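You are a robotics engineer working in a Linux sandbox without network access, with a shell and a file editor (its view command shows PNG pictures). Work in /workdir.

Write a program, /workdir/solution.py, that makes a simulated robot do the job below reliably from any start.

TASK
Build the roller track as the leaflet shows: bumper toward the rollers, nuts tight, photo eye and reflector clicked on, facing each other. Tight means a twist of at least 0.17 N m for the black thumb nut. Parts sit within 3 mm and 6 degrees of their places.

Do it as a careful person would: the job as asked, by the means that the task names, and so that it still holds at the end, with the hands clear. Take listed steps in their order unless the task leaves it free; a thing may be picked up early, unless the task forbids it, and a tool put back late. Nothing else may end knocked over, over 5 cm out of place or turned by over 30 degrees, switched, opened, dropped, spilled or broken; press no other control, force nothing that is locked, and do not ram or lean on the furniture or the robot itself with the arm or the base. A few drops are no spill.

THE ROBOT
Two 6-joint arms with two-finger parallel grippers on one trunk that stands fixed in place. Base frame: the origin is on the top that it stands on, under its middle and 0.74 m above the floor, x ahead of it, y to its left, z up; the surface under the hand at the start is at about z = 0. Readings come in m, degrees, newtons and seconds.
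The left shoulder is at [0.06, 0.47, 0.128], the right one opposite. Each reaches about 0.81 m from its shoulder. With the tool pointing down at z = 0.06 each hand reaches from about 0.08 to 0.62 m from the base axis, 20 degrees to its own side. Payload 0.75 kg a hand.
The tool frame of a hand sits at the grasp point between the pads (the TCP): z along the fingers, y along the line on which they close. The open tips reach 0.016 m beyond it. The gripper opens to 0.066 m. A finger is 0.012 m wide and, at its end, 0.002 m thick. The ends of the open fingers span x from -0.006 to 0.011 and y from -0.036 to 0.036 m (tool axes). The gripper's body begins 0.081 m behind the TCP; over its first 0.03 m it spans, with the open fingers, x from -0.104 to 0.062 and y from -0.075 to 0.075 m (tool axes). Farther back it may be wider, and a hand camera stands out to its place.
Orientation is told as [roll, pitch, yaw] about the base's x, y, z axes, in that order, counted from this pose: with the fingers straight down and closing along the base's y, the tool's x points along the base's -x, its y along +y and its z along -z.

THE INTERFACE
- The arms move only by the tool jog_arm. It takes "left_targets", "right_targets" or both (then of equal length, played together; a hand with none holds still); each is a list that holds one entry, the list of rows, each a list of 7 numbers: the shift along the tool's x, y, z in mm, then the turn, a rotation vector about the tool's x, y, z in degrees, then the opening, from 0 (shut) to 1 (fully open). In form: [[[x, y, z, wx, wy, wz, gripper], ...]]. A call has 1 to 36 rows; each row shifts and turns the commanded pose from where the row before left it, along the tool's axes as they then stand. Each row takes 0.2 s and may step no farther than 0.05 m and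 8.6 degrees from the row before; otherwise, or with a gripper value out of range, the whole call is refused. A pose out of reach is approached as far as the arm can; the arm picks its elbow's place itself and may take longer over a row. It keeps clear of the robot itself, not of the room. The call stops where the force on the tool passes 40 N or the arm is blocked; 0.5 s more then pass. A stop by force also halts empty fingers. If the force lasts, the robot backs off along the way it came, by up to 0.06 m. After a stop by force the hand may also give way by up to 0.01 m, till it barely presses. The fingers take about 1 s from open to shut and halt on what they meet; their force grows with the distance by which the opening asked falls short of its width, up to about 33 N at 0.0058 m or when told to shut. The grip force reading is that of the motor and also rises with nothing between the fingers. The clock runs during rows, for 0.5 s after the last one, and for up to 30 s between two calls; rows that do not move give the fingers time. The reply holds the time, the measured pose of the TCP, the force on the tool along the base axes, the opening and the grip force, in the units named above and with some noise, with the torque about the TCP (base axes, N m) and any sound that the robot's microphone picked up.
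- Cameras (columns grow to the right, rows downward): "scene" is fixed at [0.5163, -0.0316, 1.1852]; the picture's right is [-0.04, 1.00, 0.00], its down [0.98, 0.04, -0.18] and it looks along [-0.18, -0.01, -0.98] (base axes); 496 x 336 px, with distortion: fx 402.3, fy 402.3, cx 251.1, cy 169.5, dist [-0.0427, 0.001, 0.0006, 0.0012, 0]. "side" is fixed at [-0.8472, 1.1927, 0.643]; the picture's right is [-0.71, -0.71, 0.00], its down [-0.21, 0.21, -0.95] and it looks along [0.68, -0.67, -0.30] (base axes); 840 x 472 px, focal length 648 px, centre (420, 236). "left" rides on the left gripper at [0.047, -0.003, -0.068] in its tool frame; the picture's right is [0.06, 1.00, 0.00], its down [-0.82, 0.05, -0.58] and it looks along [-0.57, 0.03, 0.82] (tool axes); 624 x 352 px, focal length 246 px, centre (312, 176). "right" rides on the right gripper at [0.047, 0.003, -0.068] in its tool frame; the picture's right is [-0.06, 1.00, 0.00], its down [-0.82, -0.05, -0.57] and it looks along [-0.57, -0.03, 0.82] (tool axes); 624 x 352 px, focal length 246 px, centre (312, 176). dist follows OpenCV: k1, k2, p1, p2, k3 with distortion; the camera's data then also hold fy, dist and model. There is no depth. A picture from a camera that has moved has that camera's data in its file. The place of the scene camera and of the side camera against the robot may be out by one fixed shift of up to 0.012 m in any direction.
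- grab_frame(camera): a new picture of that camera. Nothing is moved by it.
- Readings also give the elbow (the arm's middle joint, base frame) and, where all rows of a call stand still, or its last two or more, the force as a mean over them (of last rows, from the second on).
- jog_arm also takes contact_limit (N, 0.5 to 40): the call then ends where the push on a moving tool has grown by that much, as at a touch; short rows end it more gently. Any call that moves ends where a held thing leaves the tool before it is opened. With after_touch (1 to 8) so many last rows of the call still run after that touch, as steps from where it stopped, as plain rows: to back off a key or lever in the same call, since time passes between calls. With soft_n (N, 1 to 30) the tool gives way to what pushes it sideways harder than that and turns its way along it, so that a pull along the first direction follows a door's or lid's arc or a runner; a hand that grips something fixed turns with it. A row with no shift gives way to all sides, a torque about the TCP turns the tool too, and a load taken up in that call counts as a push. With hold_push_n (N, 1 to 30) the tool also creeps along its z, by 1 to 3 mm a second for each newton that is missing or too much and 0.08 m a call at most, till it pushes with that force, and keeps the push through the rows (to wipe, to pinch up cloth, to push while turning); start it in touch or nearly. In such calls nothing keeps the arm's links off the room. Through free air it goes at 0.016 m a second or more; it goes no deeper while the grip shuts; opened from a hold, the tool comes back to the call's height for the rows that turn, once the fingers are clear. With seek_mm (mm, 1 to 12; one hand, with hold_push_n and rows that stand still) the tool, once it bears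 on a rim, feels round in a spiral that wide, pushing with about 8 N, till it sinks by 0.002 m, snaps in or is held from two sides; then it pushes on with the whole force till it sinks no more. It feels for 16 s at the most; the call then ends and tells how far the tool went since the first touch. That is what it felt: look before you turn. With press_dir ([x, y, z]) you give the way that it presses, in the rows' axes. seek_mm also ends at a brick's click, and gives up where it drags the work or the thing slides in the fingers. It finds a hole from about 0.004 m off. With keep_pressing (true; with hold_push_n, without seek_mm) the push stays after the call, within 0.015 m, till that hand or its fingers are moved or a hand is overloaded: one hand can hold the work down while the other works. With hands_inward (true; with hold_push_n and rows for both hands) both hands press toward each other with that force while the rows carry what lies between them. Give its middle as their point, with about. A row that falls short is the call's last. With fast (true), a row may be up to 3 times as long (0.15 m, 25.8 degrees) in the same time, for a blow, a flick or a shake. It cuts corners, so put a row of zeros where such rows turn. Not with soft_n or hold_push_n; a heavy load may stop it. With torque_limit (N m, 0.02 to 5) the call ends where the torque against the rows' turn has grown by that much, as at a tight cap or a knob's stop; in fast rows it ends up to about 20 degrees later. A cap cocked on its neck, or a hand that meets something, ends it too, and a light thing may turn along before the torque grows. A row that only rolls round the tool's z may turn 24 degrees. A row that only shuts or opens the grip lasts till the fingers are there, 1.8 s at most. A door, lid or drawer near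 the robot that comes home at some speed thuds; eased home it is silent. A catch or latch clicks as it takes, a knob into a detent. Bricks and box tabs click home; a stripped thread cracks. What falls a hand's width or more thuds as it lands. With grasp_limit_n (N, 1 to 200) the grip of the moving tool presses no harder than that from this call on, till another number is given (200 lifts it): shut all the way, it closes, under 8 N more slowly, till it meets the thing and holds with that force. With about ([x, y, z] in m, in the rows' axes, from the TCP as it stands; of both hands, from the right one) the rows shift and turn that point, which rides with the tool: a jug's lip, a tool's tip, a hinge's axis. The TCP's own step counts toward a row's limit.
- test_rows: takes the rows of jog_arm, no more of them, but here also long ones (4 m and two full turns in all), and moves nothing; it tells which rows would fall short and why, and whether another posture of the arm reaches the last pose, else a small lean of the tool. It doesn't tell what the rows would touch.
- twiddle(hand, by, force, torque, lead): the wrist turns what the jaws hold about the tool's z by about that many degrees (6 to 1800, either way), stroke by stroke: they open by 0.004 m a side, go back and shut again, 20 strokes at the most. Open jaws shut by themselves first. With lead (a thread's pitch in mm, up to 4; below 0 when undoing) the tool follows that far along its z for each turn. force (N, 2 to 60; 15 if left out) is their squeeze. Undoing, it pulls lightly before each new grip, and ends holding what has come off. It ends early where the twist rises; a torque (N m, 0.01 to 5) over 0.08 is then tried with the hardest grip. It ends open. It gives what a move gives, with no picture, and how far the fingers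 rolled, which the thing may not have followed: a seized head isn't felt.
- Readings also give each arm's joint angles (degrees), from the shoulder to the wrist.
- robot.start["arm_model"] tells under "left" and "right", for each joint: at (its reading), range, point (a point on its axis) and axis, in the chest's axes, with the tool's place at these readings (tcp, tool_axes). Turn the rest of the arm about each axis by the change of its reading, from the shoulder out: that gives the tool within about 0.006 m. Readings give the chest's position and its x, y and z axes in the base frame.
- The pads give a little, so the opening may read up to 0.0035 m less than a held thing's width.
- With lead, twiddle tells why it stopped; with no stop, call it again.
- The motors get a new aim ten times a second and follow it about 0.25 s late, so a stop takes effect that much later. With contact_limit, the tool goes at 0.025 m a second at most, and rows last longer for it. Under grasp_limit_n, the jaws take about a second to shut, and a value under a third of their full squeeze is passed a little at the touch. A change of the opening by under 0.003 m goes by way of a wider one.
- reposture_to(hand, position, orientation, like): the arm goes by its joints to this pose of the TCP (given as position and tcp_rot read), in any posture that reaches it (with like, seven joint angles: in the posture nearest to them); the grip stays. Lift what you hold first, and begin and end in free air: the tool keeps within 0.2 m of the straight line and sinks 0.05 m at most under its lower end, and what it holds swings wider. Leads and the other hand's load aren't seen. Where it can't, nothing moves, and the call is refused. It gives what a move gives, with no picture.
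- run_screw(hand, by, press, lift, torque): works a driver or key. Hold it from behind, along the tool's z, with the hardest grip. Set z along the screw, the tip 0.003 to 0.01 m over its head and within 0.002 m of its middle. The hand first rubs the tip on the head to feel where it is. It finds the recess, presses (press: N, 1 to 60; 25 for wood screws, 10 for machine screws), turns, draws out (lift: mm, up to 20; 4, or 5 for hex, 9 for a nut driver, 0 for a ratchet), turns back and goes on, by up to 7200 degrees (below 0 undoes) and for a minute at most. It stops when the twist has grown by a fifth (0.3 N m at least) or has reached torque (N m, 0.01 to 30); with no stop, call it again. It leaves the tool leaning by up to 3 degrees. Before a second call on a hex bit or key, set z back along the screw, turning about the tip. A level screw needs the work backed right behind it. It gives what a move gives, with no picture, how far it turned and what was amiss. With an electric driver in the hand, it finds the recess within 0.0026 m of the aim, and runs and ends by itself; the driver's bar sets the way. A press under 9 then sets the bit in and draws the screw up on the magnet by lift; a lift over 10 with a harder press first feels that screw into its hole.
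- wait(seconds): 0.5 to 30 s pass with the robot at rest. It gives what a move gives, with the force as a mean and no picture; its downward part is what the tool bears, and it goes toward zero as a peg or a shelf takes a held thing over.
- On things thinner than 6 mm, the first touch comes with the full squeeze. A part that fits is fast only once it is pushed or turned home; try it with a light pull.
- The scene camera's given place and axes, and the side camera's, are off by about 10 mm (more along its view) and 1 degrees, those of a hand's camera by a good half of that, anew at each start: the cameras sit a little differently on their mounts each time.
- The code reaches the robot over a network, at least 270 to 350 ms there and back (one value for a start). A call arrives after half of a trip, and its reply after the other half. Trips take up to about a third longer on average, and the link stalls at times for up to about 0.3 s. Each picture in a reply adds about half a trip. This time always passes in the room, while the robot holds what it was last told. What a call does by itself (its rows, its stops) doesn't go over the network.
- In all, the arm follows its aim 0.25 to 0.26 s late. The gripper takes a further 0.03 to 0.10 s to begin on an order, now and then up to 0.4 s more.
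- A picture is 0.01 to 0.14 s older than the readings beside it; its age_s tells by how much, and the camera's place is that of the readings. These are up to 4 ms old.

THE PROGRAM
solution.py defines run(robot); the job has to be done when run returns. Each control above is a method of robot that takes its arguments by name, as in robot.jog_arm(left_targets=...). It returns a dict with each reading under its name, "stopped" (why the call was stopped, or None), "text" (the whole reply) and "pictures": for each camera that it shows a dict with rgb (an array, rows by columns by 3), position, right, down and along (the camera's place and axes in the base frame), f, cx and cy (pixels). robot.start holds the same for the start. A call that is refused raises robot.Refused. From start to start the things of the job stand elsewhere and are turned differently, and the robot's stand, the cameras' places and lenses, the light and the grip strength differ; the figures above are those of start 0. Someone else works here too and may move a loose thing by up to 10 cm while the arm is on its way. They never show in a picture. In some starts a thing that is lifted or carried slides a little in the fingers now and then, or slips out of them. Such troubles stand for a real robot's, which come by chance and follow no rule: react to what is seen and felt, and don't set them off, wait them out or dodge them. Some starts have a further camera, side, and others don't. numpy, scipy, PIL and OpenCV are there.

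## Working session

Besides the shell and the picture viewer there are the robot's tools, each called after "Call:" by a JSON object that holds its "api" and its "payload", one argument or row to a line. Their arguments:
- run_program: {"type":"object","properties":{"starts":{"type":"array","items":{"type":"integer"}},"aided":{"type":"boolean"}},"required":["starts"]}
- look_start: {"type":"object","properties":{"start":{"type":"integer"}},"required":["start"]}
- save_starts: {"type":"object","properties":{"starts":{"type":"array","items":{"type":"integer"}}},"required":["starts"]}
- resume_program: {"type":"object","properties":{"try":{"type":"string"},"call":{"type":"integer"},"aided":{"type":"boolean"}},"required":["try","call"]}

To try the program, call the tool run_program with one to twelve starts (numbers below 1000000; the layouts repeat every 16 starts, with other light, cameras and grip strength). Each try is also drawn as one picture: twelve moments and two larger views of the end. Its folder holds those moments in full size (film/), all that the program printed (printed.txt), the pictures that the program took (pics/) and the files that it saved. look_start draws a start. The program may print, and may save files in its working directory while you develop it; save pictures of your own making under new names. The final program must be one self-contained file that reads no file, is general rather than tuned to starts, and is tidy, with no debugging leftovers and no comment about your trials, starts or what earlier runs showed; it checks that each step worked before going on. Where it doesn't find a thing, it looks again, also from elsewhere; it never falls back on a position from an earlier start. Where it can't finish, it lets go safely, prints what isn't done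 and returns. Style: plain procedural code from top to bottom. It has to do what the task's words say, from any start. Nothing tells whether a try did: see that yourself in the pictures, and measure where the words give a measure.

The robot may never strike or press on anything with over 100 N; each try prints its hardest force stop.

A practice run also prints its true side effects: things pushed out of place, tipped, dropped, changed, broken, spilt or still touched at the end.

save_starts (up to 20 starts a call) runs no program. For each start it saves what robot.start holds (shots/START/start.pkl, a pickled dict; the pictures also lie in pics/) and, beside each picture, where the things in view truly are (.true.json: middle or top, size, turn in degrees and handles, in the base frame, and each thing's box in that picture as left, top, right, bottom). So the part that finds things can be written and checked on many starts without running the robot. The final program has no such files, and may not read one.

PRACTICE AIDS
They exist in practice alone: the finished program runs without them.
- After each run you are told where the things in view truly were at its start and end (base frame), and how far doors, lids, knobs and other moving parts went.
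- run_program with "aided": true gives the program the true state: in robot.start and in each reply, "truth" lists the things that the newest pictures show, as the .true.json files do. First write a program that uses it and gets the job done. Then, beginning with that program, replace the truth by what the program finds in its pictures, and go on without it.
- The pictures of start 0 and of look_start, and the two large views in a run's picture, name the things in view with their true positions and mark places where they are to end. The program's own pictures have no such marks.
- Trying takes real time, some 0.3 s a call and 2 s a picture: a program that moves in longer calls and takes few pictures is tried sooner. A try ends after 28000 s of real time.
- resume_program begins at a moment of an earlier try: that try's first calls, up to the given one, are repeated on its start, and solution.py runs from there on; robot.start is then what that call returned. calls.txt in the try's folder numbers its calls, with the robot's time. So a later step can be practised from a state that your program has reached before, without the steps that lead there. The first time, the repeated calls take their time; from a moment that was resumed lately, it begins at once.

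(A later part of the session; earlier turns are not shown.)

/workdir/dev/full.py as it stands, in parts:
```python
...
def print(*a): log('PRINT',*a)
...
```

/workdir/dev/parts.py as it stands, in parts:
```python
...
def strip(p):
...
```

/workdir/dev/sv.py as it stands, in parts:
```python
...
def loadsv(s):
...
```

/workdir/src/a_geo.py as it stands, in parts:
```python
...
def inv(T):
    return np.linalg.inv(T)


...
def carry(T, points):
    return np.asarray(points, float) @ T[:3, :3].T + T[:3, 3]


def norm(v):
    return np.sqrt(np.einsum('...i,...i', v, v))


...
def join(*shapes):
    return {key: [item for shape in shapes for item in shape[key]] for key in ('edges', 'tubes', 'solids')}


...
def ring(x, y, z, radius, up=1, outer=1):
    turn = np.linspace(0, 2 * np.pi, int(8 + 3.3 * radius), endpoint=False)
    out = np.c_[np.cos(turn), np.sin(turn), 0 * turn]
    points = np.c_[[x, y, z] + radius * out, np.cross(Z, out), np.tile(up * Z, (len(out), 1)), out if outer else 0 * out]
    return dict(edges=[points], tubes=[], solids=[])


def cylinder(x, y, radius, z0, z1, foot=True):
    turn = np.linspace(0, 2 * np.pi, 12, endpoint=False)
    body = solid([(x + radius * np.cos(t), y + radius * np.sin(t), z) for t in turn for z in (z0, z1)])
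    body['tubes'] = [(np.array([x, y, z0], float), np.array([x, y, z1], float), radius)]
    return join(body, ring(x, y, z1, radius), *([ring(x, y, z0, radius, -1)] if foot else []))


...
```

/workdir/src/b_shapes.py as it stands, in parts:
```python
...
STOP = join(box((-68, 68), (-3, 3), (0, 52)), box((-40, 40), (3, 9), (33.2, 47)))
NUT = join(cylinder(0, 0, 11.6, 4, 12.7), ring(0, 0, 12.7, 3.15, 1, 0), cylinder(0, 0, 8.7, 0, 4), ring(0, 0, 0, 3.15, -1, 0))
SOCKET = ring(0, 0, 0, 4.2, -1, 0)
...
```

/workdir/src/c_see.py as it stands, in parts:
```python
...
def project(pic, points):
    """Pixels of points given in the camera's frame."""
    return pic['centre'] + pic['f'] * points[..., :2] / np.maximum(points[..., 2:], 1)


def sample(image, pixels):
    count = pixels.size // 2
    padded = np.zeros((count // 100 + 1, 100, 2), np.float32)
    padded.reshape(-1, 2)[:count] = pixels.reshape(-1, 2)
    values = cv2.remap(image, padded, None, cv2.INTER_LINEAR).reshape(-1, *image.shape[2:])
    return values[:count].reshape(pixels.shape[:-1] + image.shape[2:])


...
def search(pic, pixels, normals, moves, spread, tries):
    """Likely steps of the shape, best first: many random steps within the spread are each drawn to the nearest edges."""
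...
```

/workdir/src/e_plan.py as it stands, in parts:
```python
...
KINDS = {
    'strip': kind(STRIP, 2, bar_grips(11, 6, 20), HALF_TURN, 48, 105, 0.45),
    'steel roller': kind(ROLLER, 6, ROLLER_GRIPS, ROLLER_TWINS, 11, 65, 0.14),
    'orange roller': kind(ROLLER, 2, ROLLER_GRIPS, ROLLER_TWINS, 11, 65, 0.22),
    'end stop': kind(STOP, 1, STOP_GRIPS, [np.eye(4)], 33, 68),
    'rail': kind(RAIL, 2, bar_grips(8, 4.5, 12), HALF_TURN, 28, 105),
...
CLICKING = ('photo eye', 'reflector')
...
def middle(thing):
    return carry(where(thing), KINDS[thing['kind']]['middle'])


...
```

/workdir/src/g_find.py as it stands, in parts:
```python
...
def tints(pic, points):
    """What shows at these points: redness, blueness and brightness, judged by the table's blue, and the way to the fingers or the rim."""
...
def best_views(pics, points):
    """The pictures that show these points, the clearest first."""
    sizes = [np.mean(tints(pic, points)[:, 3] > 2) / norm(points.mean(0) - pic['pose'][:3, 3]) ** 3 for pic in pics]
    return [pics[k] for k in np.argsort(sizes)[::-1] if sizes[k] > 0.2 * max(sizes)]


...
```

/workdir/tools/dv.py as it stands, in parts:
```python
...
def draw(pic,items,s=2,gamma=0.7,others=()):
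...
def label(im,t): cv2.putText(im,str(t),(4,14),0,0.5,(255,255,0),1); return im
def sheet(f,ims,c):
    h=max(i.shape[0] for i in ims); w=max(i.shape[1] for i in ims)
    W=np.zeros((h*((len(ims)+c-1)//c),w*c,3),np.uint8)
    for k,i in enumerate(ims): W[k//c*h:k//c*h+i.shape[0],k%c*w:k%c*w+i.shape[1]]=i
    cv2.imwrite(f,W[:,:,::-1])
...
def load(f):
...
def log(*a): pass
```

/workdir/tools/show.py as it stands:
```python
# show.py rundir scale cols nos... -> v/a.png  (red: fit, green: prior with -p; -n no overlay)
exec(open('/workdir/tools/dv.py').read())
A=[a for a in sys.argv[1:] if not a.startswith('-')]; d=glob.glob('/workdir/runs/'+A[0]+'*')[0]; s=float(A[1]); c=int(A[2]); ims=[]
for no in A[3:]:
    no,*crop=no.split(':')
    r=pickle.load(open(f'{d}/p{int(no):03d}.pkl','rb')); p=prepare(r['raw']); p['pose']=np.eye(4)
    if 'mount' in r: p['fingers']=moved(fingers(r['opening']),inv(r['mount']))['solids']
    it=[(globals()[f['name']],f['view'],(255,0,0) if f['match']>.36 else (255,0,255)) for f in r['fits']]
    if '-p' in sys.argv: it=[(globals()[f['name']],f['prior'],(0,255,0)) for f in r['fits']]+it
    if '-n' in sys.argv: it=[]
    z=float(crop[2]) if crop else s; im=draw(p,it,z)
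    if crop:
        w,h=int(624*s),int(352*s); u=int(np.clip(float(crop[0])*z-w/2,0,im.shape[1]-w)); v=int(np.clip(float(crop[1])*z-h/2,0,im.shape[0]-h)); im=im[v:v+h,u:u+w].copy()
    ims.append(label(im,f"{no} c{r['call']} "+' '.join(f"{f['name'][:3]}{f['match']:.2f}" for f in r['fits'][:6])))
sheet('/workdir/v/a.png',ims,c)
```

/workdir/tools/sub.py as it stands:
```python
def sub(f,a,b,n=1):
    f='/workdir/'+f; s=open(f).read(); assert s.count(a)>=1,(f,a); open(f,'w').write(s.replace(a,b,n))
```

```bash
cd /workdir && cat > dev/inhand.py <<'E'
exec(open('/workdir/tools/dv.py').read())
import re
for d in sorted(glob.glob('/workdir/runs/021*')):
    kind={}; cur=''
    for l in open(d+'/log.txt'):
        if '=====' in l: cur=l.split('=====')[1].split('cpu')[0].strip()[8:14]
        m=re.search(r'  p(\d+) ',l)
        if m: kind[int(m.group(1))]=cur
    last=None; line=''
    for f in sorted(glob.glob(d+'/p[0-9]*.pkl')):
        r=pickle.load(open(f,'rb')); fs=[x for x in r['fits'] if x['name'] in('ROLLER','STRIP','RAIL')]
        if not fs or r['opening']>20:
            if line: print(line); line=''
            continue
        T=r['mount']@fs[-1]['view']; ax=T[:3,0]*np.sign(T[0,0]); c=carry(T,(0,0,0 if fs[-1]['name']=='ROLLER' else 10)); c=c+ax*(3-c[0])/ax[0]
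        if not line: line=f"{d[-2:]} {kind.get(r['no'],''):6s} {r['hand'][0]} p{r['no']:3d}"
        line+=f" |y{c[1]:4.1f} z{c[2]:4.1f} w{np.degrees(ax[1]):4.1f} p{np.degrees(ax[2]):3.0f}"
E
python dev/inhand.py | cut -c1-135 | grep -E "^(54|59|66)"
```

```text
54 strip  l p 30 |y 0.0 z10.1 w-0.3 p 15 |y 0.0 z10.1 w-0.3 p 15 |y 0.0 z10.0 w-0.2 p 15 |y 0.0 z10.0 w-0.2 p 15 |y-0.0 z10.0 w-0.2 p 1
54 strip  l p 37 |y-0.0 z10.6 w-0.3 p  0 |y 0.0 z10.5 w-0.2 p  0 |y-0.0 z10.5 w-0.2 p  0 |y-0.0 z10.5 w-0.2 p  0
54 orange r p 43 |y-0.3 z12.4 w-0.4 p  0 |y-0.3 z11.9 w-0.4 p  0 |y-0.2 z11.4 w-0.3 p -0 |y-0.1 z10.7 w-0.2 p -1
54 orange r p 49 |y-0.1 z11.1 w 0.2 p -1 |y-0.1 z11.8 w 0.0 p -1 |y-0.0 z11.3 w-0.0 p -1 |y-0.1 z10.9 w 0.0 p -1 |y-0.1 z11.3 w 0.0 p -
54 steel  r p 56 |y 0.0 z11.9 w-0.3 p -0 |y 0.0 z11.7 w-0.2 p -0 |y-0.0 z11.5 w-0.1 p -1 |y-0.0 z11.3 w-0.1 p -1
54 steel  r p 62 |y 0.0 z12.6 w 0.2 p -0 |y-0.0 z12.9 w 0.1 p -1 |y-0.0 z12.5 w 0.1 p -1 |y 0.0 z12.7 w 0.1 p -1
54 steel  r p 68 |y 0.1 z12.3 w-0.6 p -0 |y-0.0 z11.8 w-0.4 p -0 |y-0.0 z12.0 w-0.3 p -0 |y-0.1 z11.7 w-0.2 p  0
54 steel  r p 74 |y 0.0 z10.9 w-0.2 p  0 |y-0.0 z10.2 w 0.0 p -0 |y 0.0 z10.4 w-0.0 p -0 |y-0.1 z10.2 w 0.0 p -0
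54 steel  r p 81 |y-0.1 z10.9 w 0.4 p -1 |y-0.1 z11.1 w 0.4 p -1 |y-0.1 z10.6 w 0.3 p -1 |y-0.1 z10.8 w 0.3 p -1
54 steel  r p 87 |y 0.0 z10.6 w-0.2 p -0 |y-0.0 z10.7 w-0.2 p -0 |y-0.0 z10.3 w-0.2 p -1 |y-0.0 z10.6 w-0.2 p -1
54 steel  r p 93 |y-0.1 z 9.5 w-0.6 p  0 |y-0.1 z 9.4 w-0.4 p -0 |y-0.1 z 8.9 w-0.4 p -0 |y-0.0 z 9.0 w-0.4 p -0 |y-0.0 z 9.1 w-0.4 p -
54 rail   l p116 |y 0.0 z10.4 w 0.0 p -0 |y 0.0 z10.2 w 0.0 p -0 |y-0.0 z10.2 w-0.0 p  0 |y-0.0 z10.2 w-0.0 p  0
54 rail   l p122 |y 0.0 z 9.1 w-0.0 p  0 |y 0.0 z 9.0 w-0.1 p  0 |y 0.0 z 8.9 w-0.0 p  0 |y 0.0 z 8.9 w-0.0 p  0
59 strip  l p 36 |y 0.1 z12.1 w-0.0 p  8 |y 0.1 z12.3 w-0.0 p  8 |y 0.0 z12.1 w-0.1 p  8 |y-0.0 z12.0 w-0.1 p  8
59 strip  l p 42 |y 0.0 z11.7 w 0.3 p  0 |y 0.0 z11.7 w 0.3 p  0 |y 0.0 z11.7 w 0.2 p  0 |y 0.0 z11.7 w 0.2 p -0
59 steel  r p 48 |y 0.0 z 9.5 w 0.0 p -1 |y-0.1 z 9.2 w 0.1 p -1 |y-0.1 z 9.4 w 0.1 p -1 |y-0.0 z 9.0 w-0.0 p -1
59 steel  r p 54 |y-0.0 z11.3 w 0.1 p -1 |y-0.1 z12.4 w 0.1 p -0 |y-0.1 z11.9 w-0.0 p -1 |y 0.0 z10.8 w 0.0 p -1
59 steel  l p 61 |y-0.8 z 9.6 w-0.2 p -2 |y-0.4 z11.8 w 0.1 p -1 |y 0.1 z14.4 w 0.0 p  1 |y 0.1 z14.6 w-0.2 p  4 |y 0.0 z14.7 w-0.1 p  
59 steel  l p 69 |y-0.0 z11.2 w 0.1 p -0 |y-0.1 z10.5 w-0.0 p -1 |y 0.0 z 9.7 w-0.2 p -1 |y 0.0 z10.0 w-0.1 p -1
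59 steel  r p 75 |y 0.1 z10.7 w-0.2 p -1 |y-0.1 z11.2 w-0.0 p -1 |y-0.1 z11.3 w-0.0 p -1
59 steel  r p 82 |y-0.0 z11.2 w-0.2 p -1 |y-0.0 z11.2 w-0.2 p -1
59 steel  r p 88 |y-0.1 z11.2 w-0.0 p -2 |y-0.1 z11.2 w 0.0 p -2
59 steel  r p 96 |y-0.1 z11.4 w 0.0 p -2 |y-0.1 z11.4 w 0.0 p -2
59 steel  r p101 |y-0.1 z11.6 w-0.0 p -1 |y-0.1 z11.3 w 0.0 p -2 |y 0.0 z10.5 w-0.0 p -2 |y 0.0 z10.1 w 0.1 p -1 |y 0.0 z10.0 w 0.1 p -
59 steel  r p113 |y 0.1 z10.3 w 1.0 p -1 |y-0.1 z 9.9 w 1.1 p -1 |y 0.0 z 9.2 w 1.1 p -2 |y-0.0 z 9.6 w 1.0 p -1
59 steel  r p119 |y 0.0 z 9.8 w 0.1 p 13 |y 0.1 z 8.7 w 0.2 p 13 |y 0.1 z 8.2 w 0.1 p 13 |y 0.0 z 8.6 w 0.1 p 13
59 steel  r p125 |y-0.1 z13.6 w 0.5 p  0 |y-0.2 z12.6 w 0.5 p -0 |y-0.0 z11.8 w 0.3 p -1 |y 0.0 z11.8 w 0.3 p -1
59 orange r p131 |y-0.2 z11.9 w 0.1 p -0 |y-0.2 z12.8 w 0.1 p -1 |y-0.2 z11.4 w-0.1 p -1 |y-0.1 z12.4 w-0.1 p -0
59 orange r p138 |y-0.2 z13.2 w 0.1 p  1 |y-0.3 z11.3 w 0.1 p -0 |y 0.0 z10.6 w 0.2 p -1 |y 0.1 z10.1 w 0.1 p -1
59 orange r p144 |y 0.1 z12.0 w-0.1 p -0 |y-0.0 z12.6 w-0.1 p -0 |y-0.2 z12.7 w 0.2 p  0 |y-0.2 z12.9 w 0.1 p  0
59 orange r p151 |y-0.3 z 7.8 w 0.3 p -2 |y-0.2 z 8.4 w 0.5 p -2 |y 0.1 z 7.4 w 0.3 p -2 |y-0.0 z 7.7 w 0.3 p -2
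59 rail   l p167 |y 0.1 z11.8 w 0.2 p  0 |y 0.1 z12.4 w 0.1 p  0 |y 0.1 z11.9 w-0.0 p -0 |y 0.0 z11.6 w-0.1 p -0
59 rail   l p173 |y 0.1 z11.7 w-0.2 p  0 |y 0.1 z12.4 w-0.2 p  1 |y 0.2 z11.3 w-0.2 p  0 |y 0.2 z11.0 w-0.2 p  0
66 strip  l p 30 |y 0.0 z10.4 w 0.4 p  0 |y 0.1 z10.6 w 0.2 p  0 |y-0.3 z10.1 w 0.2 p  0 |y 0.0 z10.6 w 0.3 p  0
66 strip  l p 36 |y 0.0 z10.5 w-0.2 p  0 |y-0.0 z10.5 w-0.3 p  0 |y 0.1 z10.5 w-0.2 p  0 |y-0.1 z10.3 w-0.2 p  0
66 steel  r p 42 |y-0.1 z 8.1 w-0.2 p-16 |y-0.1 z10.6 w-0.2 p-15 |y 0.0 z 7.6 w-0.1 p-17 |y 0.1 z 7.4 w-0.0 p-17 |y-0.1 z 7.9 w-0.2 p-1
66 steel  r p 49 |y 0.0 z12.5 w-0.2 p -0 |y 0.1 z13.2 w-0.4 p  1 |y 0.0 z11.6 w-0.2 p  0 |y-0.0 z11.4 w-0.1 p  0 |y-0.0 z11.3 w 0.1 p  
66 steel  r p 56 |y 0.0 z11.7 w 0.2 p -1 |y-0.0 z10.8 w 0.3 p -1 |y-0.0 z11.0 w 0.2 p -1 |y-0.0 z10.6 w 0.2 p -1
66 steel  r p 62 |y 0.1 z13.0 w-0.0 p  1 |y 0.0 z 9.9 w-0.1 p -0 |y 0.0 z 9.5 w-0.1 p -1 |y-0.0 z10.0 w-0.1 p -0
66 steel  r p 68 |y-0.1 z10.0 w-0.2 p -1 |y-0.1 z10.0 w-0.1 p -1 |y 0.0 z 8.9 w 0.0 p -2 |y-0.0 z 8.5 w 0.1 p -2 |y-0.0 z 8.8 w-0.0 p -
66 steel  r p 75 |y-0.1 z11.0 w-0.1 p  0 |y-0.0 z 9.9 w-0.2 p -0 |y 0.0 z 8.9 w-0.2 p -1 |y-0.0 z 8.7 w-0.1 p -1 |y 0.0 z 8.9 w-0.1 p -
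66 orange r p 82 |y-0.1 z10.1 w-0.1 p -2 |y-0.2 z10.8 w-0.2 p -1 |y-0.1 z 9.7 w-0.0 p -2 |y-0.1 z 8.9 w-0.0 p -2
66 orange r p 88 |y-0.0 z 9.2 w 0.0 p -2 |y-0.1 z 9.3 w 0.0 p -2 |y-0.1 z 8.7 w-0.0 p -2 |y-0.0 z 8.3 w 0.0 p -2
66 rail   l p100 |y 0.2 z 8.1 w-0.3 p  0 |y 0.1 z 8.1 w-0.0 p  2 |y 0.1 z 8.0 w-0.1 p  1 |y 0.1 z 8.1 w-0.1 p  1
66 rail   l p106 |y 0.2 z 7.7 w-0.1 p  0 |y 0.1 z 7.6 w-0.1 p -0 |y 0.1 z 7.5 w-0.1 p -0 |y 0.1 z 7.5 w-0.1 p -0
```

```bash
cd /workdir && awk -F'[][ ]' '($2>=114 && $2<=156)' runs/021_start66/log.txt | grep -E "BED|hover|down|wiggled|seated|result|place|hold_at" | cut -c1-140
```

```text
[114 281s] place 0.11669822843813653 36 lean 21.577290744568987
[116 288s]   p43 BED m0.58 n755 [ 0.41  0.59 -0.62  0.12  0.04  0.02] sd [0.2 0.2 0.2 0.2 0.2 0.1] 0.0s
[118 290s]   p44 BED m0.49 n292 [ 0.02 -0.24 -1.01 -0.09 -0.05  0.07] sd [0.2 0.2 0.3 0.2 0.2 0.1] 0.1s
[122 296s]   hold_at True [-1.7 -1.8  6.3] [ 0.9 -0.2 -5.9] [-0.2 -0.4 -4.7] [-0.5 -0.7 -2.4] [ 0.5  0.2 -0.9]
[122 296s] hover True [-0.47 -0.2  14.09 -0.33 -0.2  13.88]
[124 297s]   p45 BED m0.45 n283 [ 0.15  0.38  0.28 -0.08  0.07 -0.05] sd [0.2 0.2 0.4 0.1 0.2 0.1] 0.1s
[124 297s] down [-0.07 -0.1   9.46  0.23 -0.1   8.75]
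[126 305s]   p46 BED m0.42 n333 [ 0.07 -0.02  0.08 -0.09  0.02 -0.04] sd [0.2 0.2 0.4 0.1 0.2 0.1] 0.0s
[126 305s] wiggled [ 0.61 -0.68  5.57  0.03 -0.68  4.77]
[127 307s] seated 2 [-0.17 -1.66  3.37 -0.12 -1.67  2.17] [-1.4 -2.8  2. ]
[130 310s]   p47 BED m0.60 n489 [-0.21  0.48  0.01  0.    0.03 -0.09] sd [0.1 0.2 0.2 0.1 0.1 0.1] 0.0s
[130 310s] result [-0.01  1.9   2.01 -1.    1.87 -0.8 ] [0.02 1.31 0.1 ]
[134 328s]   hold_at True [ 1.1 -0.1  0.5]
[138 333s] place 0.18056152216217808 36 lean 29.610398447330596
[141 346s]   p50 BED m0.55 n712 [ 0.05 -0.47 -0.04 -0.    0.01 -0.11] sd [0.2 0.2 0.5 0.2 0.3 0.1] 0.0s
[143 348s]   p51 BED m0.58 n367 [ 0.14 -0.12  0.21 -0.12  0.02  0.12] sd [0.2 0.1 0.4 0.1 0.2 0.1] 0.0s
[148 354s]   hold_at True [ 1.9 -2.7  1.5] [-0.5 -0.5 -6.3] [-0.7 -1.7 -4.7] [-0.4 -0.7 -3. ] [-0.3 -0.5 -2.6] [-0.1 -0.4 -1.5]
[148 354s] hover True [ 0.09  0.44 13.52  0.09  0.44 14.02]
[150 356s]   p52 BED m0.59 n285 [ 0.16 -0.22  0.09 -0.1  -0.    0.04] sd [0.2 0.1 0.5 0.1 0.3 0.1] 0.0s
[150 356s] down [-2.6  -1.07 11.24 -0.87 -1.1   9.29]
[152 364s]   p53 BED m0.53 n299 [-0.18 -0.1   0.13 -0.08 -0.01  0.04] sd [0.3 0.1 0.5 0.1 0.3 0.1] 0.0s
[152 364s] wiggled [ 0.32 -0.19  6.98 -0.72 -0.27  2.49]
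[153 366s] seated 2 [-1.53 -0.76  8.   -1.35 -0.78  5.85] [ -8.6 -18.6   0.5]
[156 370s]   p54 BED m0.56 n414 [-1.02 -0.06  0.33 -0.05  0.03  0.13] sd [0.3 0.2 0.7 0.2 0.3 0.1] 0.0s
[156 370s] result [ 0.07 -0.24  1.64 -0.6  -0.25  0.3 ] [-0.    0.66 -0.04]
```

```bash
cd /workdir && python tools/show.py 021_start66 1 2 51 52 53 54
```

```text
(no output)
```

View /workdir/v/a.png

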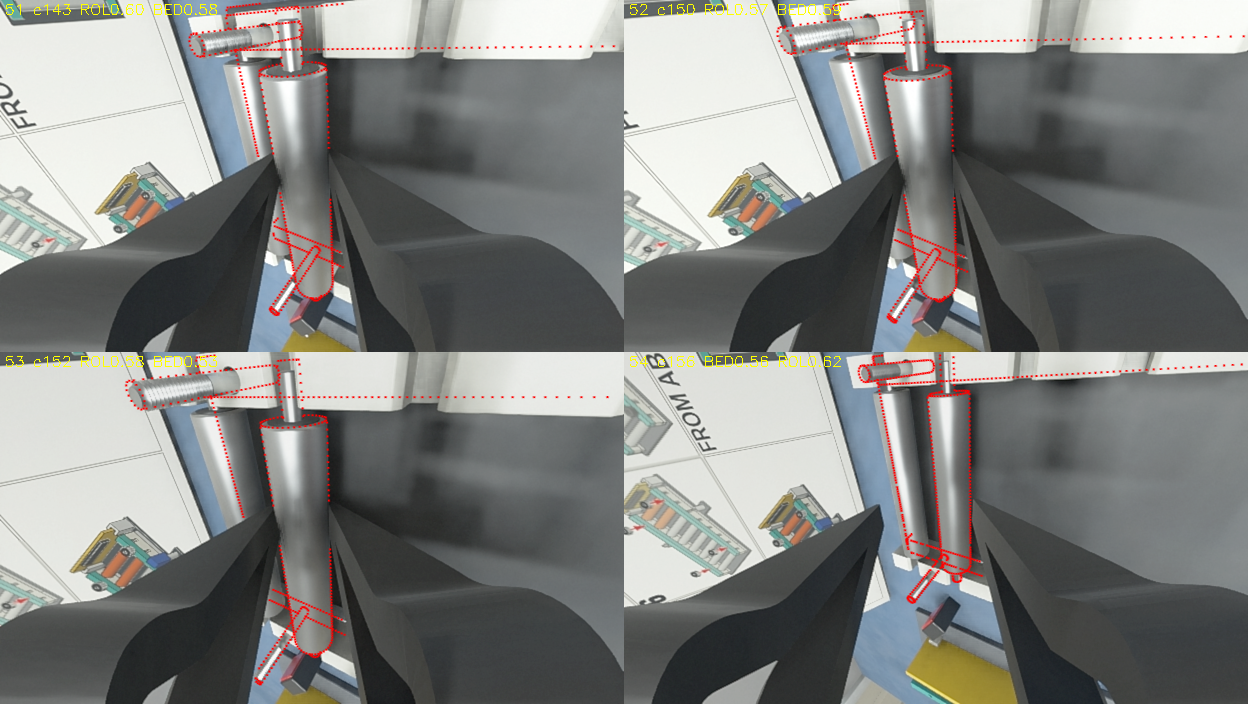

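```bash
cd /workdir && awk -F'[][ ]' '($2>=437 && $2<=494)' runs/021_start66/log.txt | grep -v "ROLLER\|BED" | cut -c1-250 | head -40;  python tools/show.py 021_start66 0.8 2 127 128 137 139
```

```text
[437 960s]   p126 NUT m0.49 n85 [ 0.57 -0.38 -1.54  0.05  0.43  0.  ] sd [ 1.4  0.8  2.1  3.7  3.2 88.9] 0.0s
[437 960s] result [ 0.57 -0.38  3.46  0.57 -0.38  3.46] [0.05 0.43 0.  ]
[437 960s] CHECKPOINT 16
[437 960s] ===== fit the nut cpu 95
[437 960s] PLAN nut right 2.4073419295778216 False False [ 184.71 -383.55   12.47] lean 38.436615046229285 x -2.5476593185163083
[439 969s]   p127 NUT m0.28 n84 [-3.01 -9.18  0.97  0.33  0.05  0.  ] sd [ 0.9  0.7  2.1  3.6  4.3 99.9] 0.0s
[441 972s]   p128 NUT m0.29 n81 [-2.61 -9.85  0.71  0.94 -0.32  0.01] sd [ 1.5  0.8  3.9  4.9  7.2 64.5] 0.0s
[441 972s] PRINT fit the nut: the nut is not where it was
[450 991s]   stock nut 0.53 0.43 0.35
[450 991s] PLAN nut right 2.471549877171947 False False [ 157.81 -315.36   12.8 ] lean 32.84767650256915 x 6.960334698562851
[452 998s]   p132 NUT m0.20 n77 [ -1.07 -11.09   2.19   0.3    0.08  -0.  ] sd [  1.3   1.9   2.7   9.2   5.7 100. ] 0.0s
[454 1005s]   p133 NUT m0.35 n64 [ -3.34 -11.26   0.31   0.91  -0.16  -0.  ] sd [  9.2   8.9   4.2  41.6  43.1 100. ] 0.0s
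[454 1005s] PRINT fit the nut: the nut is not where it was
[463 1024s]   stock nut 0.49 0.45 0.45
[463 1024s] PLAN nut right 11.08541917278686 False False [ 181.18 -398.77   14.09] lean 48.30466670394886 x 2.547659318516307
[464 1041s]   > jog_arm {} F [0.7, -1.5, 4.1] M [0.23, 0.13, 0.03] open 0.056 0.2 right hand out of reach, approached as far as the arm can: row 30 (row 30: the arm would meet the robot's body; short by 0.018 m and 0.0 degrees)
[465 1041s]   p137 NUT m0.65 n90 [-0.31 -4.45 -2.74  2.99  0.02 -0.  ] sd [ 0.5  1.1  1.5  2.4  2.5 98.3] 0.0s
[465 1041s] hold 4.035208417805061 33.2
[466 1043s]   > jog_arm {} F [0.9, -2.9, 3.9] M [0.18, 0.19, 0.17] open 0.033 0.0 right hand out of reach, approached as far as the arm can: row 2 (row 2: the arm would meet the robot's body; short by 0.012 m and 0.0 degrees)
[467 1044s]   > jog_arm {} F [2.2, -2.9, 6.1] M [0.1, 0.29, 0.21] open 0.0328 0.1 right hand out of reach, approached as far as the arm can: row 1 (row 1: the arm would meet the robot's body; short by 0.021 m and 1.0 degrees)
[468 1045s]   > jog_arm {} F [3.0, -2.5, 8.1] M [0.08, 0.3, 0.26] open 0.0328 0.1 right hand out of reach, approached as far as the arm can: row 1 (row 1: the arm would meet the robot's body; short by 0.026 m and 1.0 degrees)
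[469 1046s]   > jog_arm {} F [2.4, -3.4, 7.1] M [0.03, 0.32, 0.31] open 0.0328 0.1 right hand out of reach, approached as far as the arm can: row 1 (row 1: the arm would meet the robot's body; short by 0.027 m and 1.0 degrees)
[470 1047s]   > jog_arm {} F [1.2, -2.8, 6.9] M [0.08, 0.32, 0.3] open 0.0328 0.1 right hand out of reach, approached as far as the arm can: row 1 (row 1: the arm would meet the robot's body; short by 0.026 m and 1.0 degrees)
[470 1047s]   hold_at False [  6.3 -37.4  47.5] [  4.8 -29.9  38.9] [  5.3 -28.9  37.3] [  5.3 -28.8  37.1] [  5.2 -28.7  37. ]
[471 1048s]   > jog_arm {} F [2.7, -3.1, 6.0] M [0.06, 0.33, 0.29] open 0.0328 0.1 right hand out of reach, approached as far as the arm can: row 1 (row 1: the arm would meet the robot's body; short by 0.008 m and 1.0 degrees)
[472 1049s] at grip [ -9.     8.21 -68.25   0.15   0.56   0.33]
[473 1051s] closed 0.0 23.2
[475 1054s] PRINT fit the nut: the fingers missed the nut
[477 1057s] PLAN nut right 12.133190642151629 False False [ 180.66 -396.35    9.16] lean 51.220042690961264 x 2.547659318516307
[478 1066s]   > jog_arm {} F [-0.3, 2.3, -5.7] M [-0.14, -0.17, -0.07] open 0.056 0.2 right hand out of reach, approached as far as the arm can: row 5 (row 5: the arm would meet the robot's body; short by 0.004 m and 0.0 degrees) / stops so far: 1 / 
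[478 1066s] PRINT fit the nut: stopped in row 6 (right hand): the arm was blocked (arm near the robot's body); the commanded pose is now the measured one
[479 1067s]   > jog_arm {} F [1.1, -0.4, -0.4] M [-0.03, 0.02, -0.04] open 0.066 0.1 stops so far: 1
[480 1068s]   > jog_arm {} F [0.3, -0.2, -6.6] M [-0.15, -0.19, -0.19] open 0.062 0.0 stops so far: 1
[481 1070s]   > jog_arm {} F [1.1, -1.1, 4.8] M [0.18, 0.14, 0.08] open 0.062 0.0 stops so far: 1
[481 1070s] PLAN nut right 12.133190642151629 False False [ 180.66 -396.35    9.16] lean 51.220042690961264 x 2.547659318516307
[482 1079s]   > jog_arm {} F [1.9, -0.7, 4.8] M [0.29, 0.12, 0.01] open 0.056 0.1 right hand out of reach, approached as far as the arm can: row 4 (row 4: the arm would meet the robot's body; short by 0.022 m and 0.0 degrees) / stops so far: 1
[483 1079s]   p138 NUT m0.74 n91 [ 0.11 -0.03 -0.95  2.33  0.28  0.  ] sd [ 0.4  1.1  1.4  1.8  2.  98.9] 0.0s
[483 1079s] hold 2.5370309708324728 30.2
[484 1081s]   > jog_arm {} F [0.4, -2.4, 4.8] M [0.21, 0.15, 0.06] open 0.03 0.1 right hand out of reach, approached as far as the arm can: row 1 (row 1: the arm would meet the robot's body; short by 0.012 m and 1.0 degrees) / stops so far: 1
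[485 1082s]   > jog_arm {} F [2.8, -1.8, 6.7] M [0.08, 0.23, 0.23] open 0.0298 0.0 right hand out of reach, approached as far as the arm can: row 1 (row 1: the arm would meet the robot's body; short by 0.004 m and 0.0 degrees) / stops so far: 1
```

View /workdir/v/a.png

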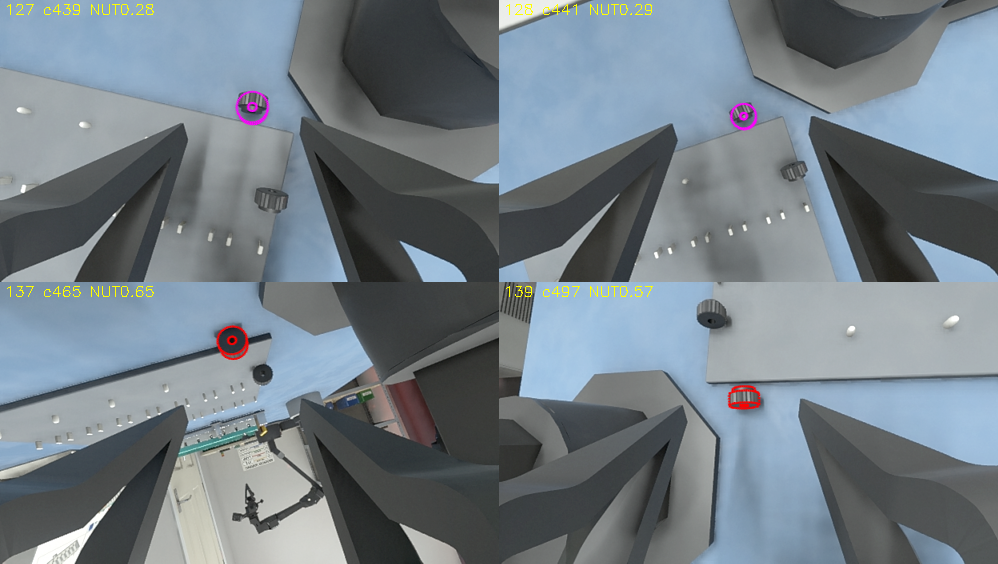

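```bash
cd /workdir && cat dev/sv.py dev/det.py
```

```text
exec(open('/workdir/tools/dv.py').read())
def loadsv(s):
    d=glob.glob(f'/workdir/runs/018_start{s}/survey.pkl')
    if d:
        d=d[0]; D=pickle.load(open(d,'rb')); a,w,n=pickle.load(open(d.replace('survey.pkl','ck_survey.pkl'),'rb')); arms.update(a); world.update(w)
        P=[]
        for p in D['pics']:
            q=prepare(dict(rgb=p['rgb'],f=p['f'],cx=p['centre'][0]+.5,cy=p['centre'][1]+.5,right=[1,0,0],along=[0,0,1],position=[0,0,0])); q.update(p); q['fingers']=[solid(c)['solids'][0] for c,_ in q['fingers']]; P.append(q)
        return P,D
    d=sorted(glob.glob(f'/workdir/runs/*_start{s}/ck_01.pkl'))[-1]; a,w,n=pickle.load(open(d,'rb')); arms.update(a); world.update(w); run=d.split('/')[3]; P=[]
    end=[int(l[1:].split()[0]) for l in open(d.replace('ck_01.pkl','log.txt')) if 'stock rail' in l][0]
    for f in sorted(glob.glob(d.replace('ck_01.pkl','p0[0-3]*.pkl'))):
        if n<pickle.load(open(f,'rb'))['call']<=end: P.append(loadp(run,f[-7:-4]))
    return P,None
exec(open('/workdir/dev/sv.py').read())
def log(*a): O.append(a[1][:3]+' '+' '.join(a[2:][-3:]).replace('0.','.'))
for s in sys.argv[1:]:
    P,D=loadsv(s); t=time.process_time(); world.update(things=[],misses=[],bare=False); O=[]; take_stock(P)
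    odd=[(t['kind'],t['pose'][2,:3].round(1).tolist()) for t in world['things'] if 'roller' not in t['kind'] and t['pose'][2,2]<.97]
    print(s,int(s)%16,len(P),f'{time.process_time()-t:.0f}s',[n for n in KINDS if missing(n)],odd,'\n    ',', '.join(O),flush=True)
    pickle.dump(world['things'],open(f'/tmp/things{s}.pkl','wb'))
```

```bash
cd /workdir && python - <<'E'
exec(open('tools/sub.py').read())
sub('src/a_geo.py',"NUT = join(cylinder(0, 0, 11.6, 4, 12.7), ring(0, 0, 12.7, 3.15, 1, 0), cylinder(0, 0, 8.7, 0, 4), ring(0, 0, 0, 3.15, -1, 0))","") if False else None
sub('src/b_shapes.py',"NUT = join(cylinder(0, 0, 11.6, 4, 12.7), ring(0, 0, 12.7, 3.15, 1, 0), cylinder(0, 0, 8.7, 0, 4), ring(0, 0, 0, 3.15, -1, 0))","NUT = join(cylinder(0, 0, 11.2, 4, 13), ring(0, 0, 13, 3.2, 1, 0), cylinder(0, 0, 8.7, 0, 4), ring(0, 0, 0, 3.2, -1, 0))")
E
cat > dev/small.py <<'E'
exec(open('/workdir/dev/sv.py').read())
ims=[]
for s in sys.argv[2:]:
    P,D=loadsv(s); T=pickle.load(open(f'/tmp/things{s}.pkl','rb')); row=[]
    for t in [t for t in T if t['kind']=='nut']+[t for t in T if t['kind'] in CLICKING]:
        p=best_views(P,carry(t['pose'],KINDS[t['kind']]['cloud'][::11]))[0]; c=project(p,carry(inv(p['pose']),middle(t))); z=int(round(norm(middle(t)-p['pose'][:3,3])/p['f']*3.3))
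        h=int(48/z)+1
        two=[]
        for it in ([],[(KINDS[t['kind']]['shape'],t['pose'])]):
            im=draw(p,it,z,0.55); im=cv2.copyMakeBorder(im,60,60,60,60,0); u,v=(c*z+60).astype(int); im=im[v-55:v+55,u-55:u+55].copy(); two.append(im)
        label(two[0],f"{int(s)%16} {t['score']:.2f}"); label(two[1],f"{np.degrees(np.arccos(t['pose'][2,2])):.0f} z{carry(t['pose'],KINDS[t['kind']]['cloud'])[:,2].min():.0f}"); row.append(np.hstack(two))
    ims+=row+[row[0]*0]*(6-len(row))
sheet(sys.argv[1],ims,6)
E
(python dev/det.py 32 49 66 51 36 37 54 39 > /tmp/d1.txt 2>&1 &  python dev/det.py 56 41 58 59 28 29 62 31 > /tmp/d2.txt 2>&1; wait); cat /tmp/d1.txt /tmp/d2.txt | cut -c1-230; python dev/small.py v/a.png 32 49 66 51 36 37 54 39; python dev/small.py v/b.png 56 41 58 59 28 29 62 31
```

```text
32 0 20 19s [] [] 
     rai .71 .08 .06, str .52 .09 .09, end .53 .09 .09, ora .40 .05 .04, ste .20 .06 .04, pho .35, nut .60 .54 .54, ref .38 .24 .20
49 1 19 21s [] [] 
     rai .78 .07 .03, str .52 .12 .09, end .58 .10 .07, ora .34 .07 .03, ste .25 .15 .08, pho .54, nut .53 .49 .48, ref .59 .22 .18
66 2 20 20s [] [('photo eye', [-1.0, 0.0, 0.1])] 
     rai .65 .13 .10, str .53 .07 .06, end .54 .16 .02, ora .37 .05 .04, ste .25 .14 .06, pho .45, nut .58 .57 .57, ref .43 .43 .25
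51 3 20 20s [] [('nut', [-0.0, 0.6, 0.8])] 
     rai .62 .04 .02, str .60 .16 .11, end .53 .09 .08, ora .40 .06 .05, ste .21 .09 .07, pho .48, nut .61 .60 .60, ref .43 .19 .19
36 4 20 19s [] [] 
     rai .78 .08 .05, str .55 .09 .08, end .39 .32 .05, ora .42 .07 .05, ste .34 .07 .05, pho .48, nut .65 .63 .62, ref .43 .43 .23
37 5 20 20s [] [('nut', [-0.0, 1.0, 0.0])] 
     rai .76 .12 .11, str .52 .17 .09, end .59 .08 .05, ora .41 .05 .04, ste .27 .11 .07, pho .54, nut .50 .49 .43, ref .50 .19 .18
54 6 20 20s ['reflector'] [] 
     rai .78 .07 .06, str .55 .07 .07, end .58 .10 .08, ora .39 .05 .04, ste .25 .07 .05, pho .52, nut .58 .58 .52, ref .27 .26 .19
39 7 20 20s [] [] 
     rai .72 .12 .10, str .59 .12 .08, end .57 .20 .02, ora .41 .06 .05, ste .35 .11 .09, pho .53, nut .63 .62 .59, ref .39 .24 .23
56 8 20 20s ['steel roller'] [('reflector', [-0.1, 0.3, 1.0])] 
     rai .74 .22 .10, str .52 .18 .06, end .54 .10 .09, ora .39 .05 .05, ste .11 .07 .07, pho .46, nut .59 .59 .59, ref .36 .18 .16
41 9 20 20s [] [] 
     rai .77 .07 .04, str .54 .06 .06, end .53 .09 .08, ora .34 .07 .05, ste .20 .08 .04, pho .38, nut .56 .56 .56, ref .41 .40 .17
58 10 20 20s ['end stop'] [] 
     rai .71 .11 .10, str .48 .11 .05, end .27 .11 .09, ora .39 .07 .07, ste .16 .10 .09, pho .40, nut .66 .65 .65, ref .49 .31 .24
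59 11 20 21s [] [] 
     rai .76 .19 .16, str .48 .13 .10, end .55 .11 .09, ora .30 .05 .04, ste .18 .08 .07, pho .39, nut .45 .45 .44, ref .40 .37 .21
28 12 20 20s [] [] 
     rai .76 .07 .04, str .44 .16 .08, end .51 .08 .04, ora .31 .05 .04, ste .18 .08 .04, pho .37 .36, nut .54 .52 .51, ref .40 .20 .17
29 13 20 21s [] [('reflector', [1.0, -0.0, -0.0])] 
     rai .79 .09 .08, str .52 .11 .09, end .55 .09 .09, ora .41 .05 .04, ste .31 .05 .05, pho .49 .47, nut .61 .60 .59, ref .48 .19 .18
62 14 20 20s ['steel roller'] [] 
     rai .67 .15 .07, str .52 .10 .08, end .37 .13 .07, ora .38 .04 .03, ste .09 .09 .06, pho .60 .58, nut .53 .52 .51, ref .51 .51 .19
31 15 20 20s [] [('strip', [0.0, -1.0, -0.0])] 
     rai .75 .09 .05, str .53 .10 .10, end .58 .10 .09, ora .31 .05 .03, ste .21 .16 .06, pho .51 .50, nut .45 .45 .44, ref .61 .21 .20
```

View /workdir/v/a.png

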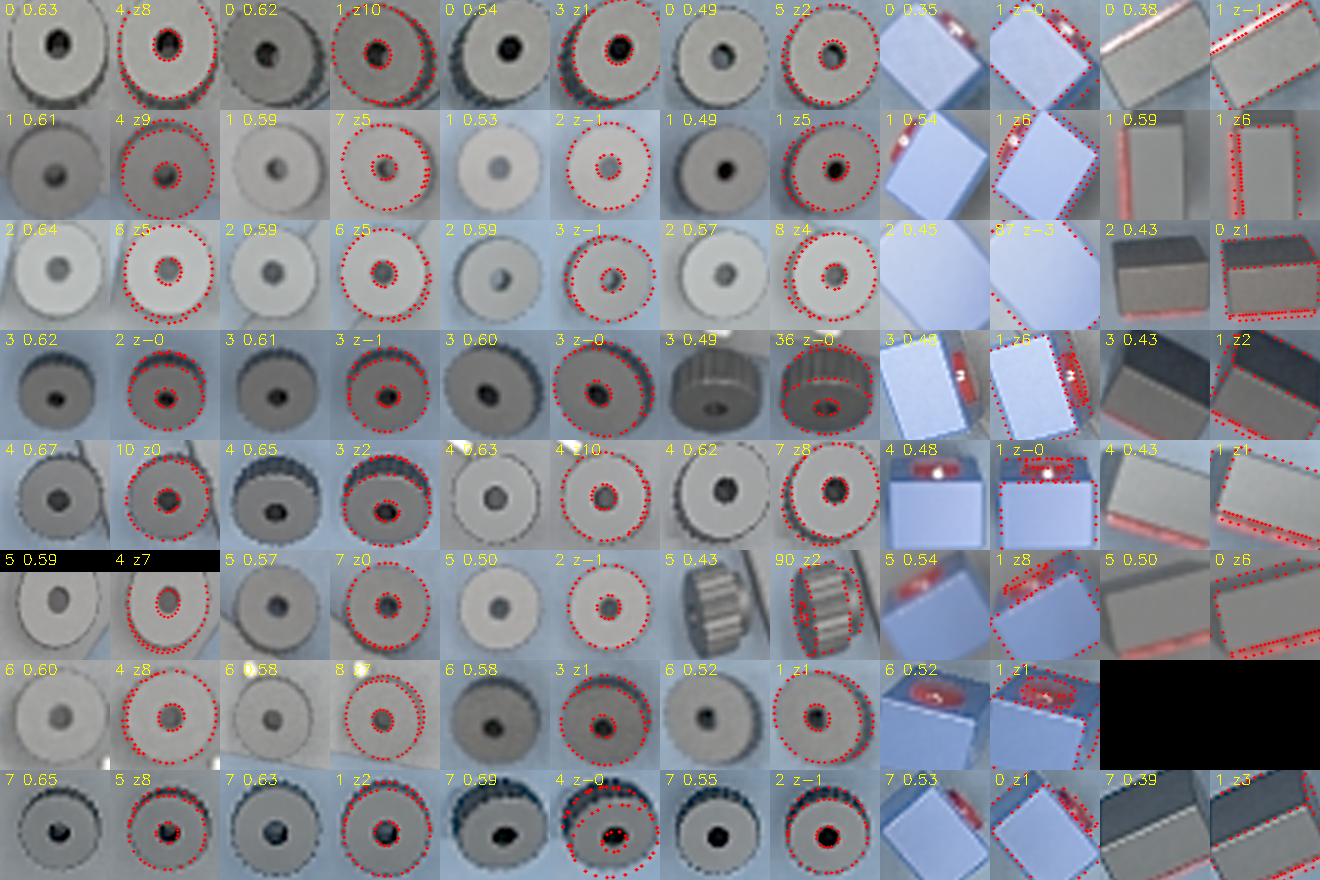

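View /workdir/v/b.png

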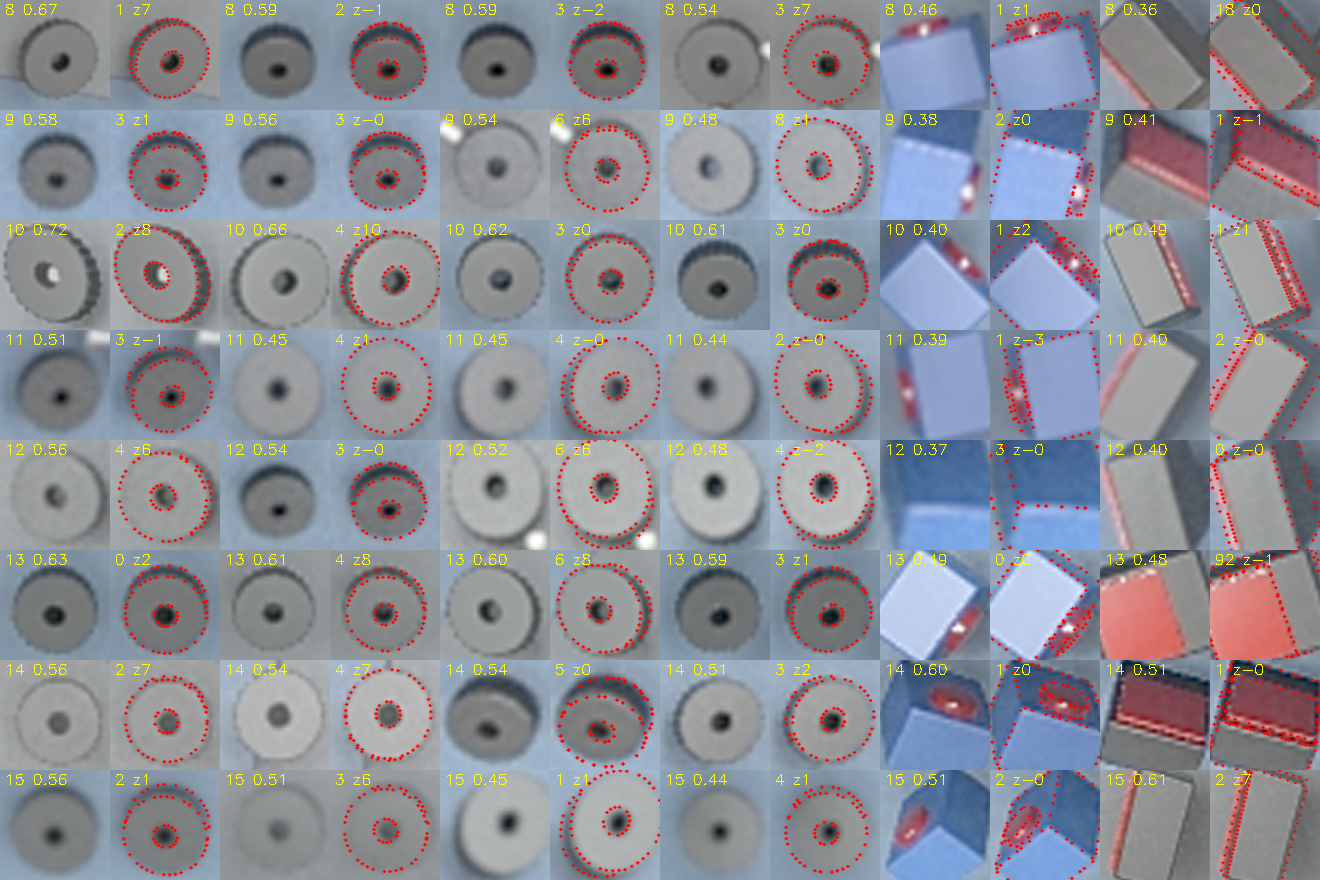

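```bash
cd /workdir && sed -i 's/cylinder(0, 0, 11.2, 4, 13), ring(0, 0, 13, 3.2, 1, 0)/cylinder(0, 0, 11.3, 4, 12.8), ring(0, 0, 12.8, 3.2, 1, 0)/' src/b_shapes.py && cat > dev/peg.py <<'E'
exec(open('/workdir/dev/sv.py').read())
ims=[]
for s in sys.argv[1:]:
    P,D=loadsv(s); T=pickle.load(open(f'/tmp/things{s}.pkl','rb'))
    nuts=sorted([t for t in T if t['kind']=='nut'],key=lambda t:-t['pose'][2,3])[:2]
    for t in nuts:
        p=best_views(P,carry(t['pose'],KINDS[t['kind']]['cloud'][::11]))[0]
        g=np.dstack([*np.mgrid[-50:50:.5,-50:50:.5],np.zeros((200,200))])+middle(t)*[1,1,0]+14*Z
        im=sample(p['rgb'],project(p,carry(inv(p['pose']),g))); b=tints(p,g)[...,2].astype(np.float32)
        top=cv2.morphologyEx(b,cv2.MORPH_TOPHAT,cv2.getStructuringElement(cv2.MORPH_ELLIPSE,(19,19)))
        ims+= [label(im.copy(),s),np.dstack([(top*400).clip(0,255).astype(np.uint8)]*3)]
sheet('/workdir/v/a.png',ims,8)
E
python dev/peg.py 66 36 54 56 41 28 31 32
```

```text
(no output)
```

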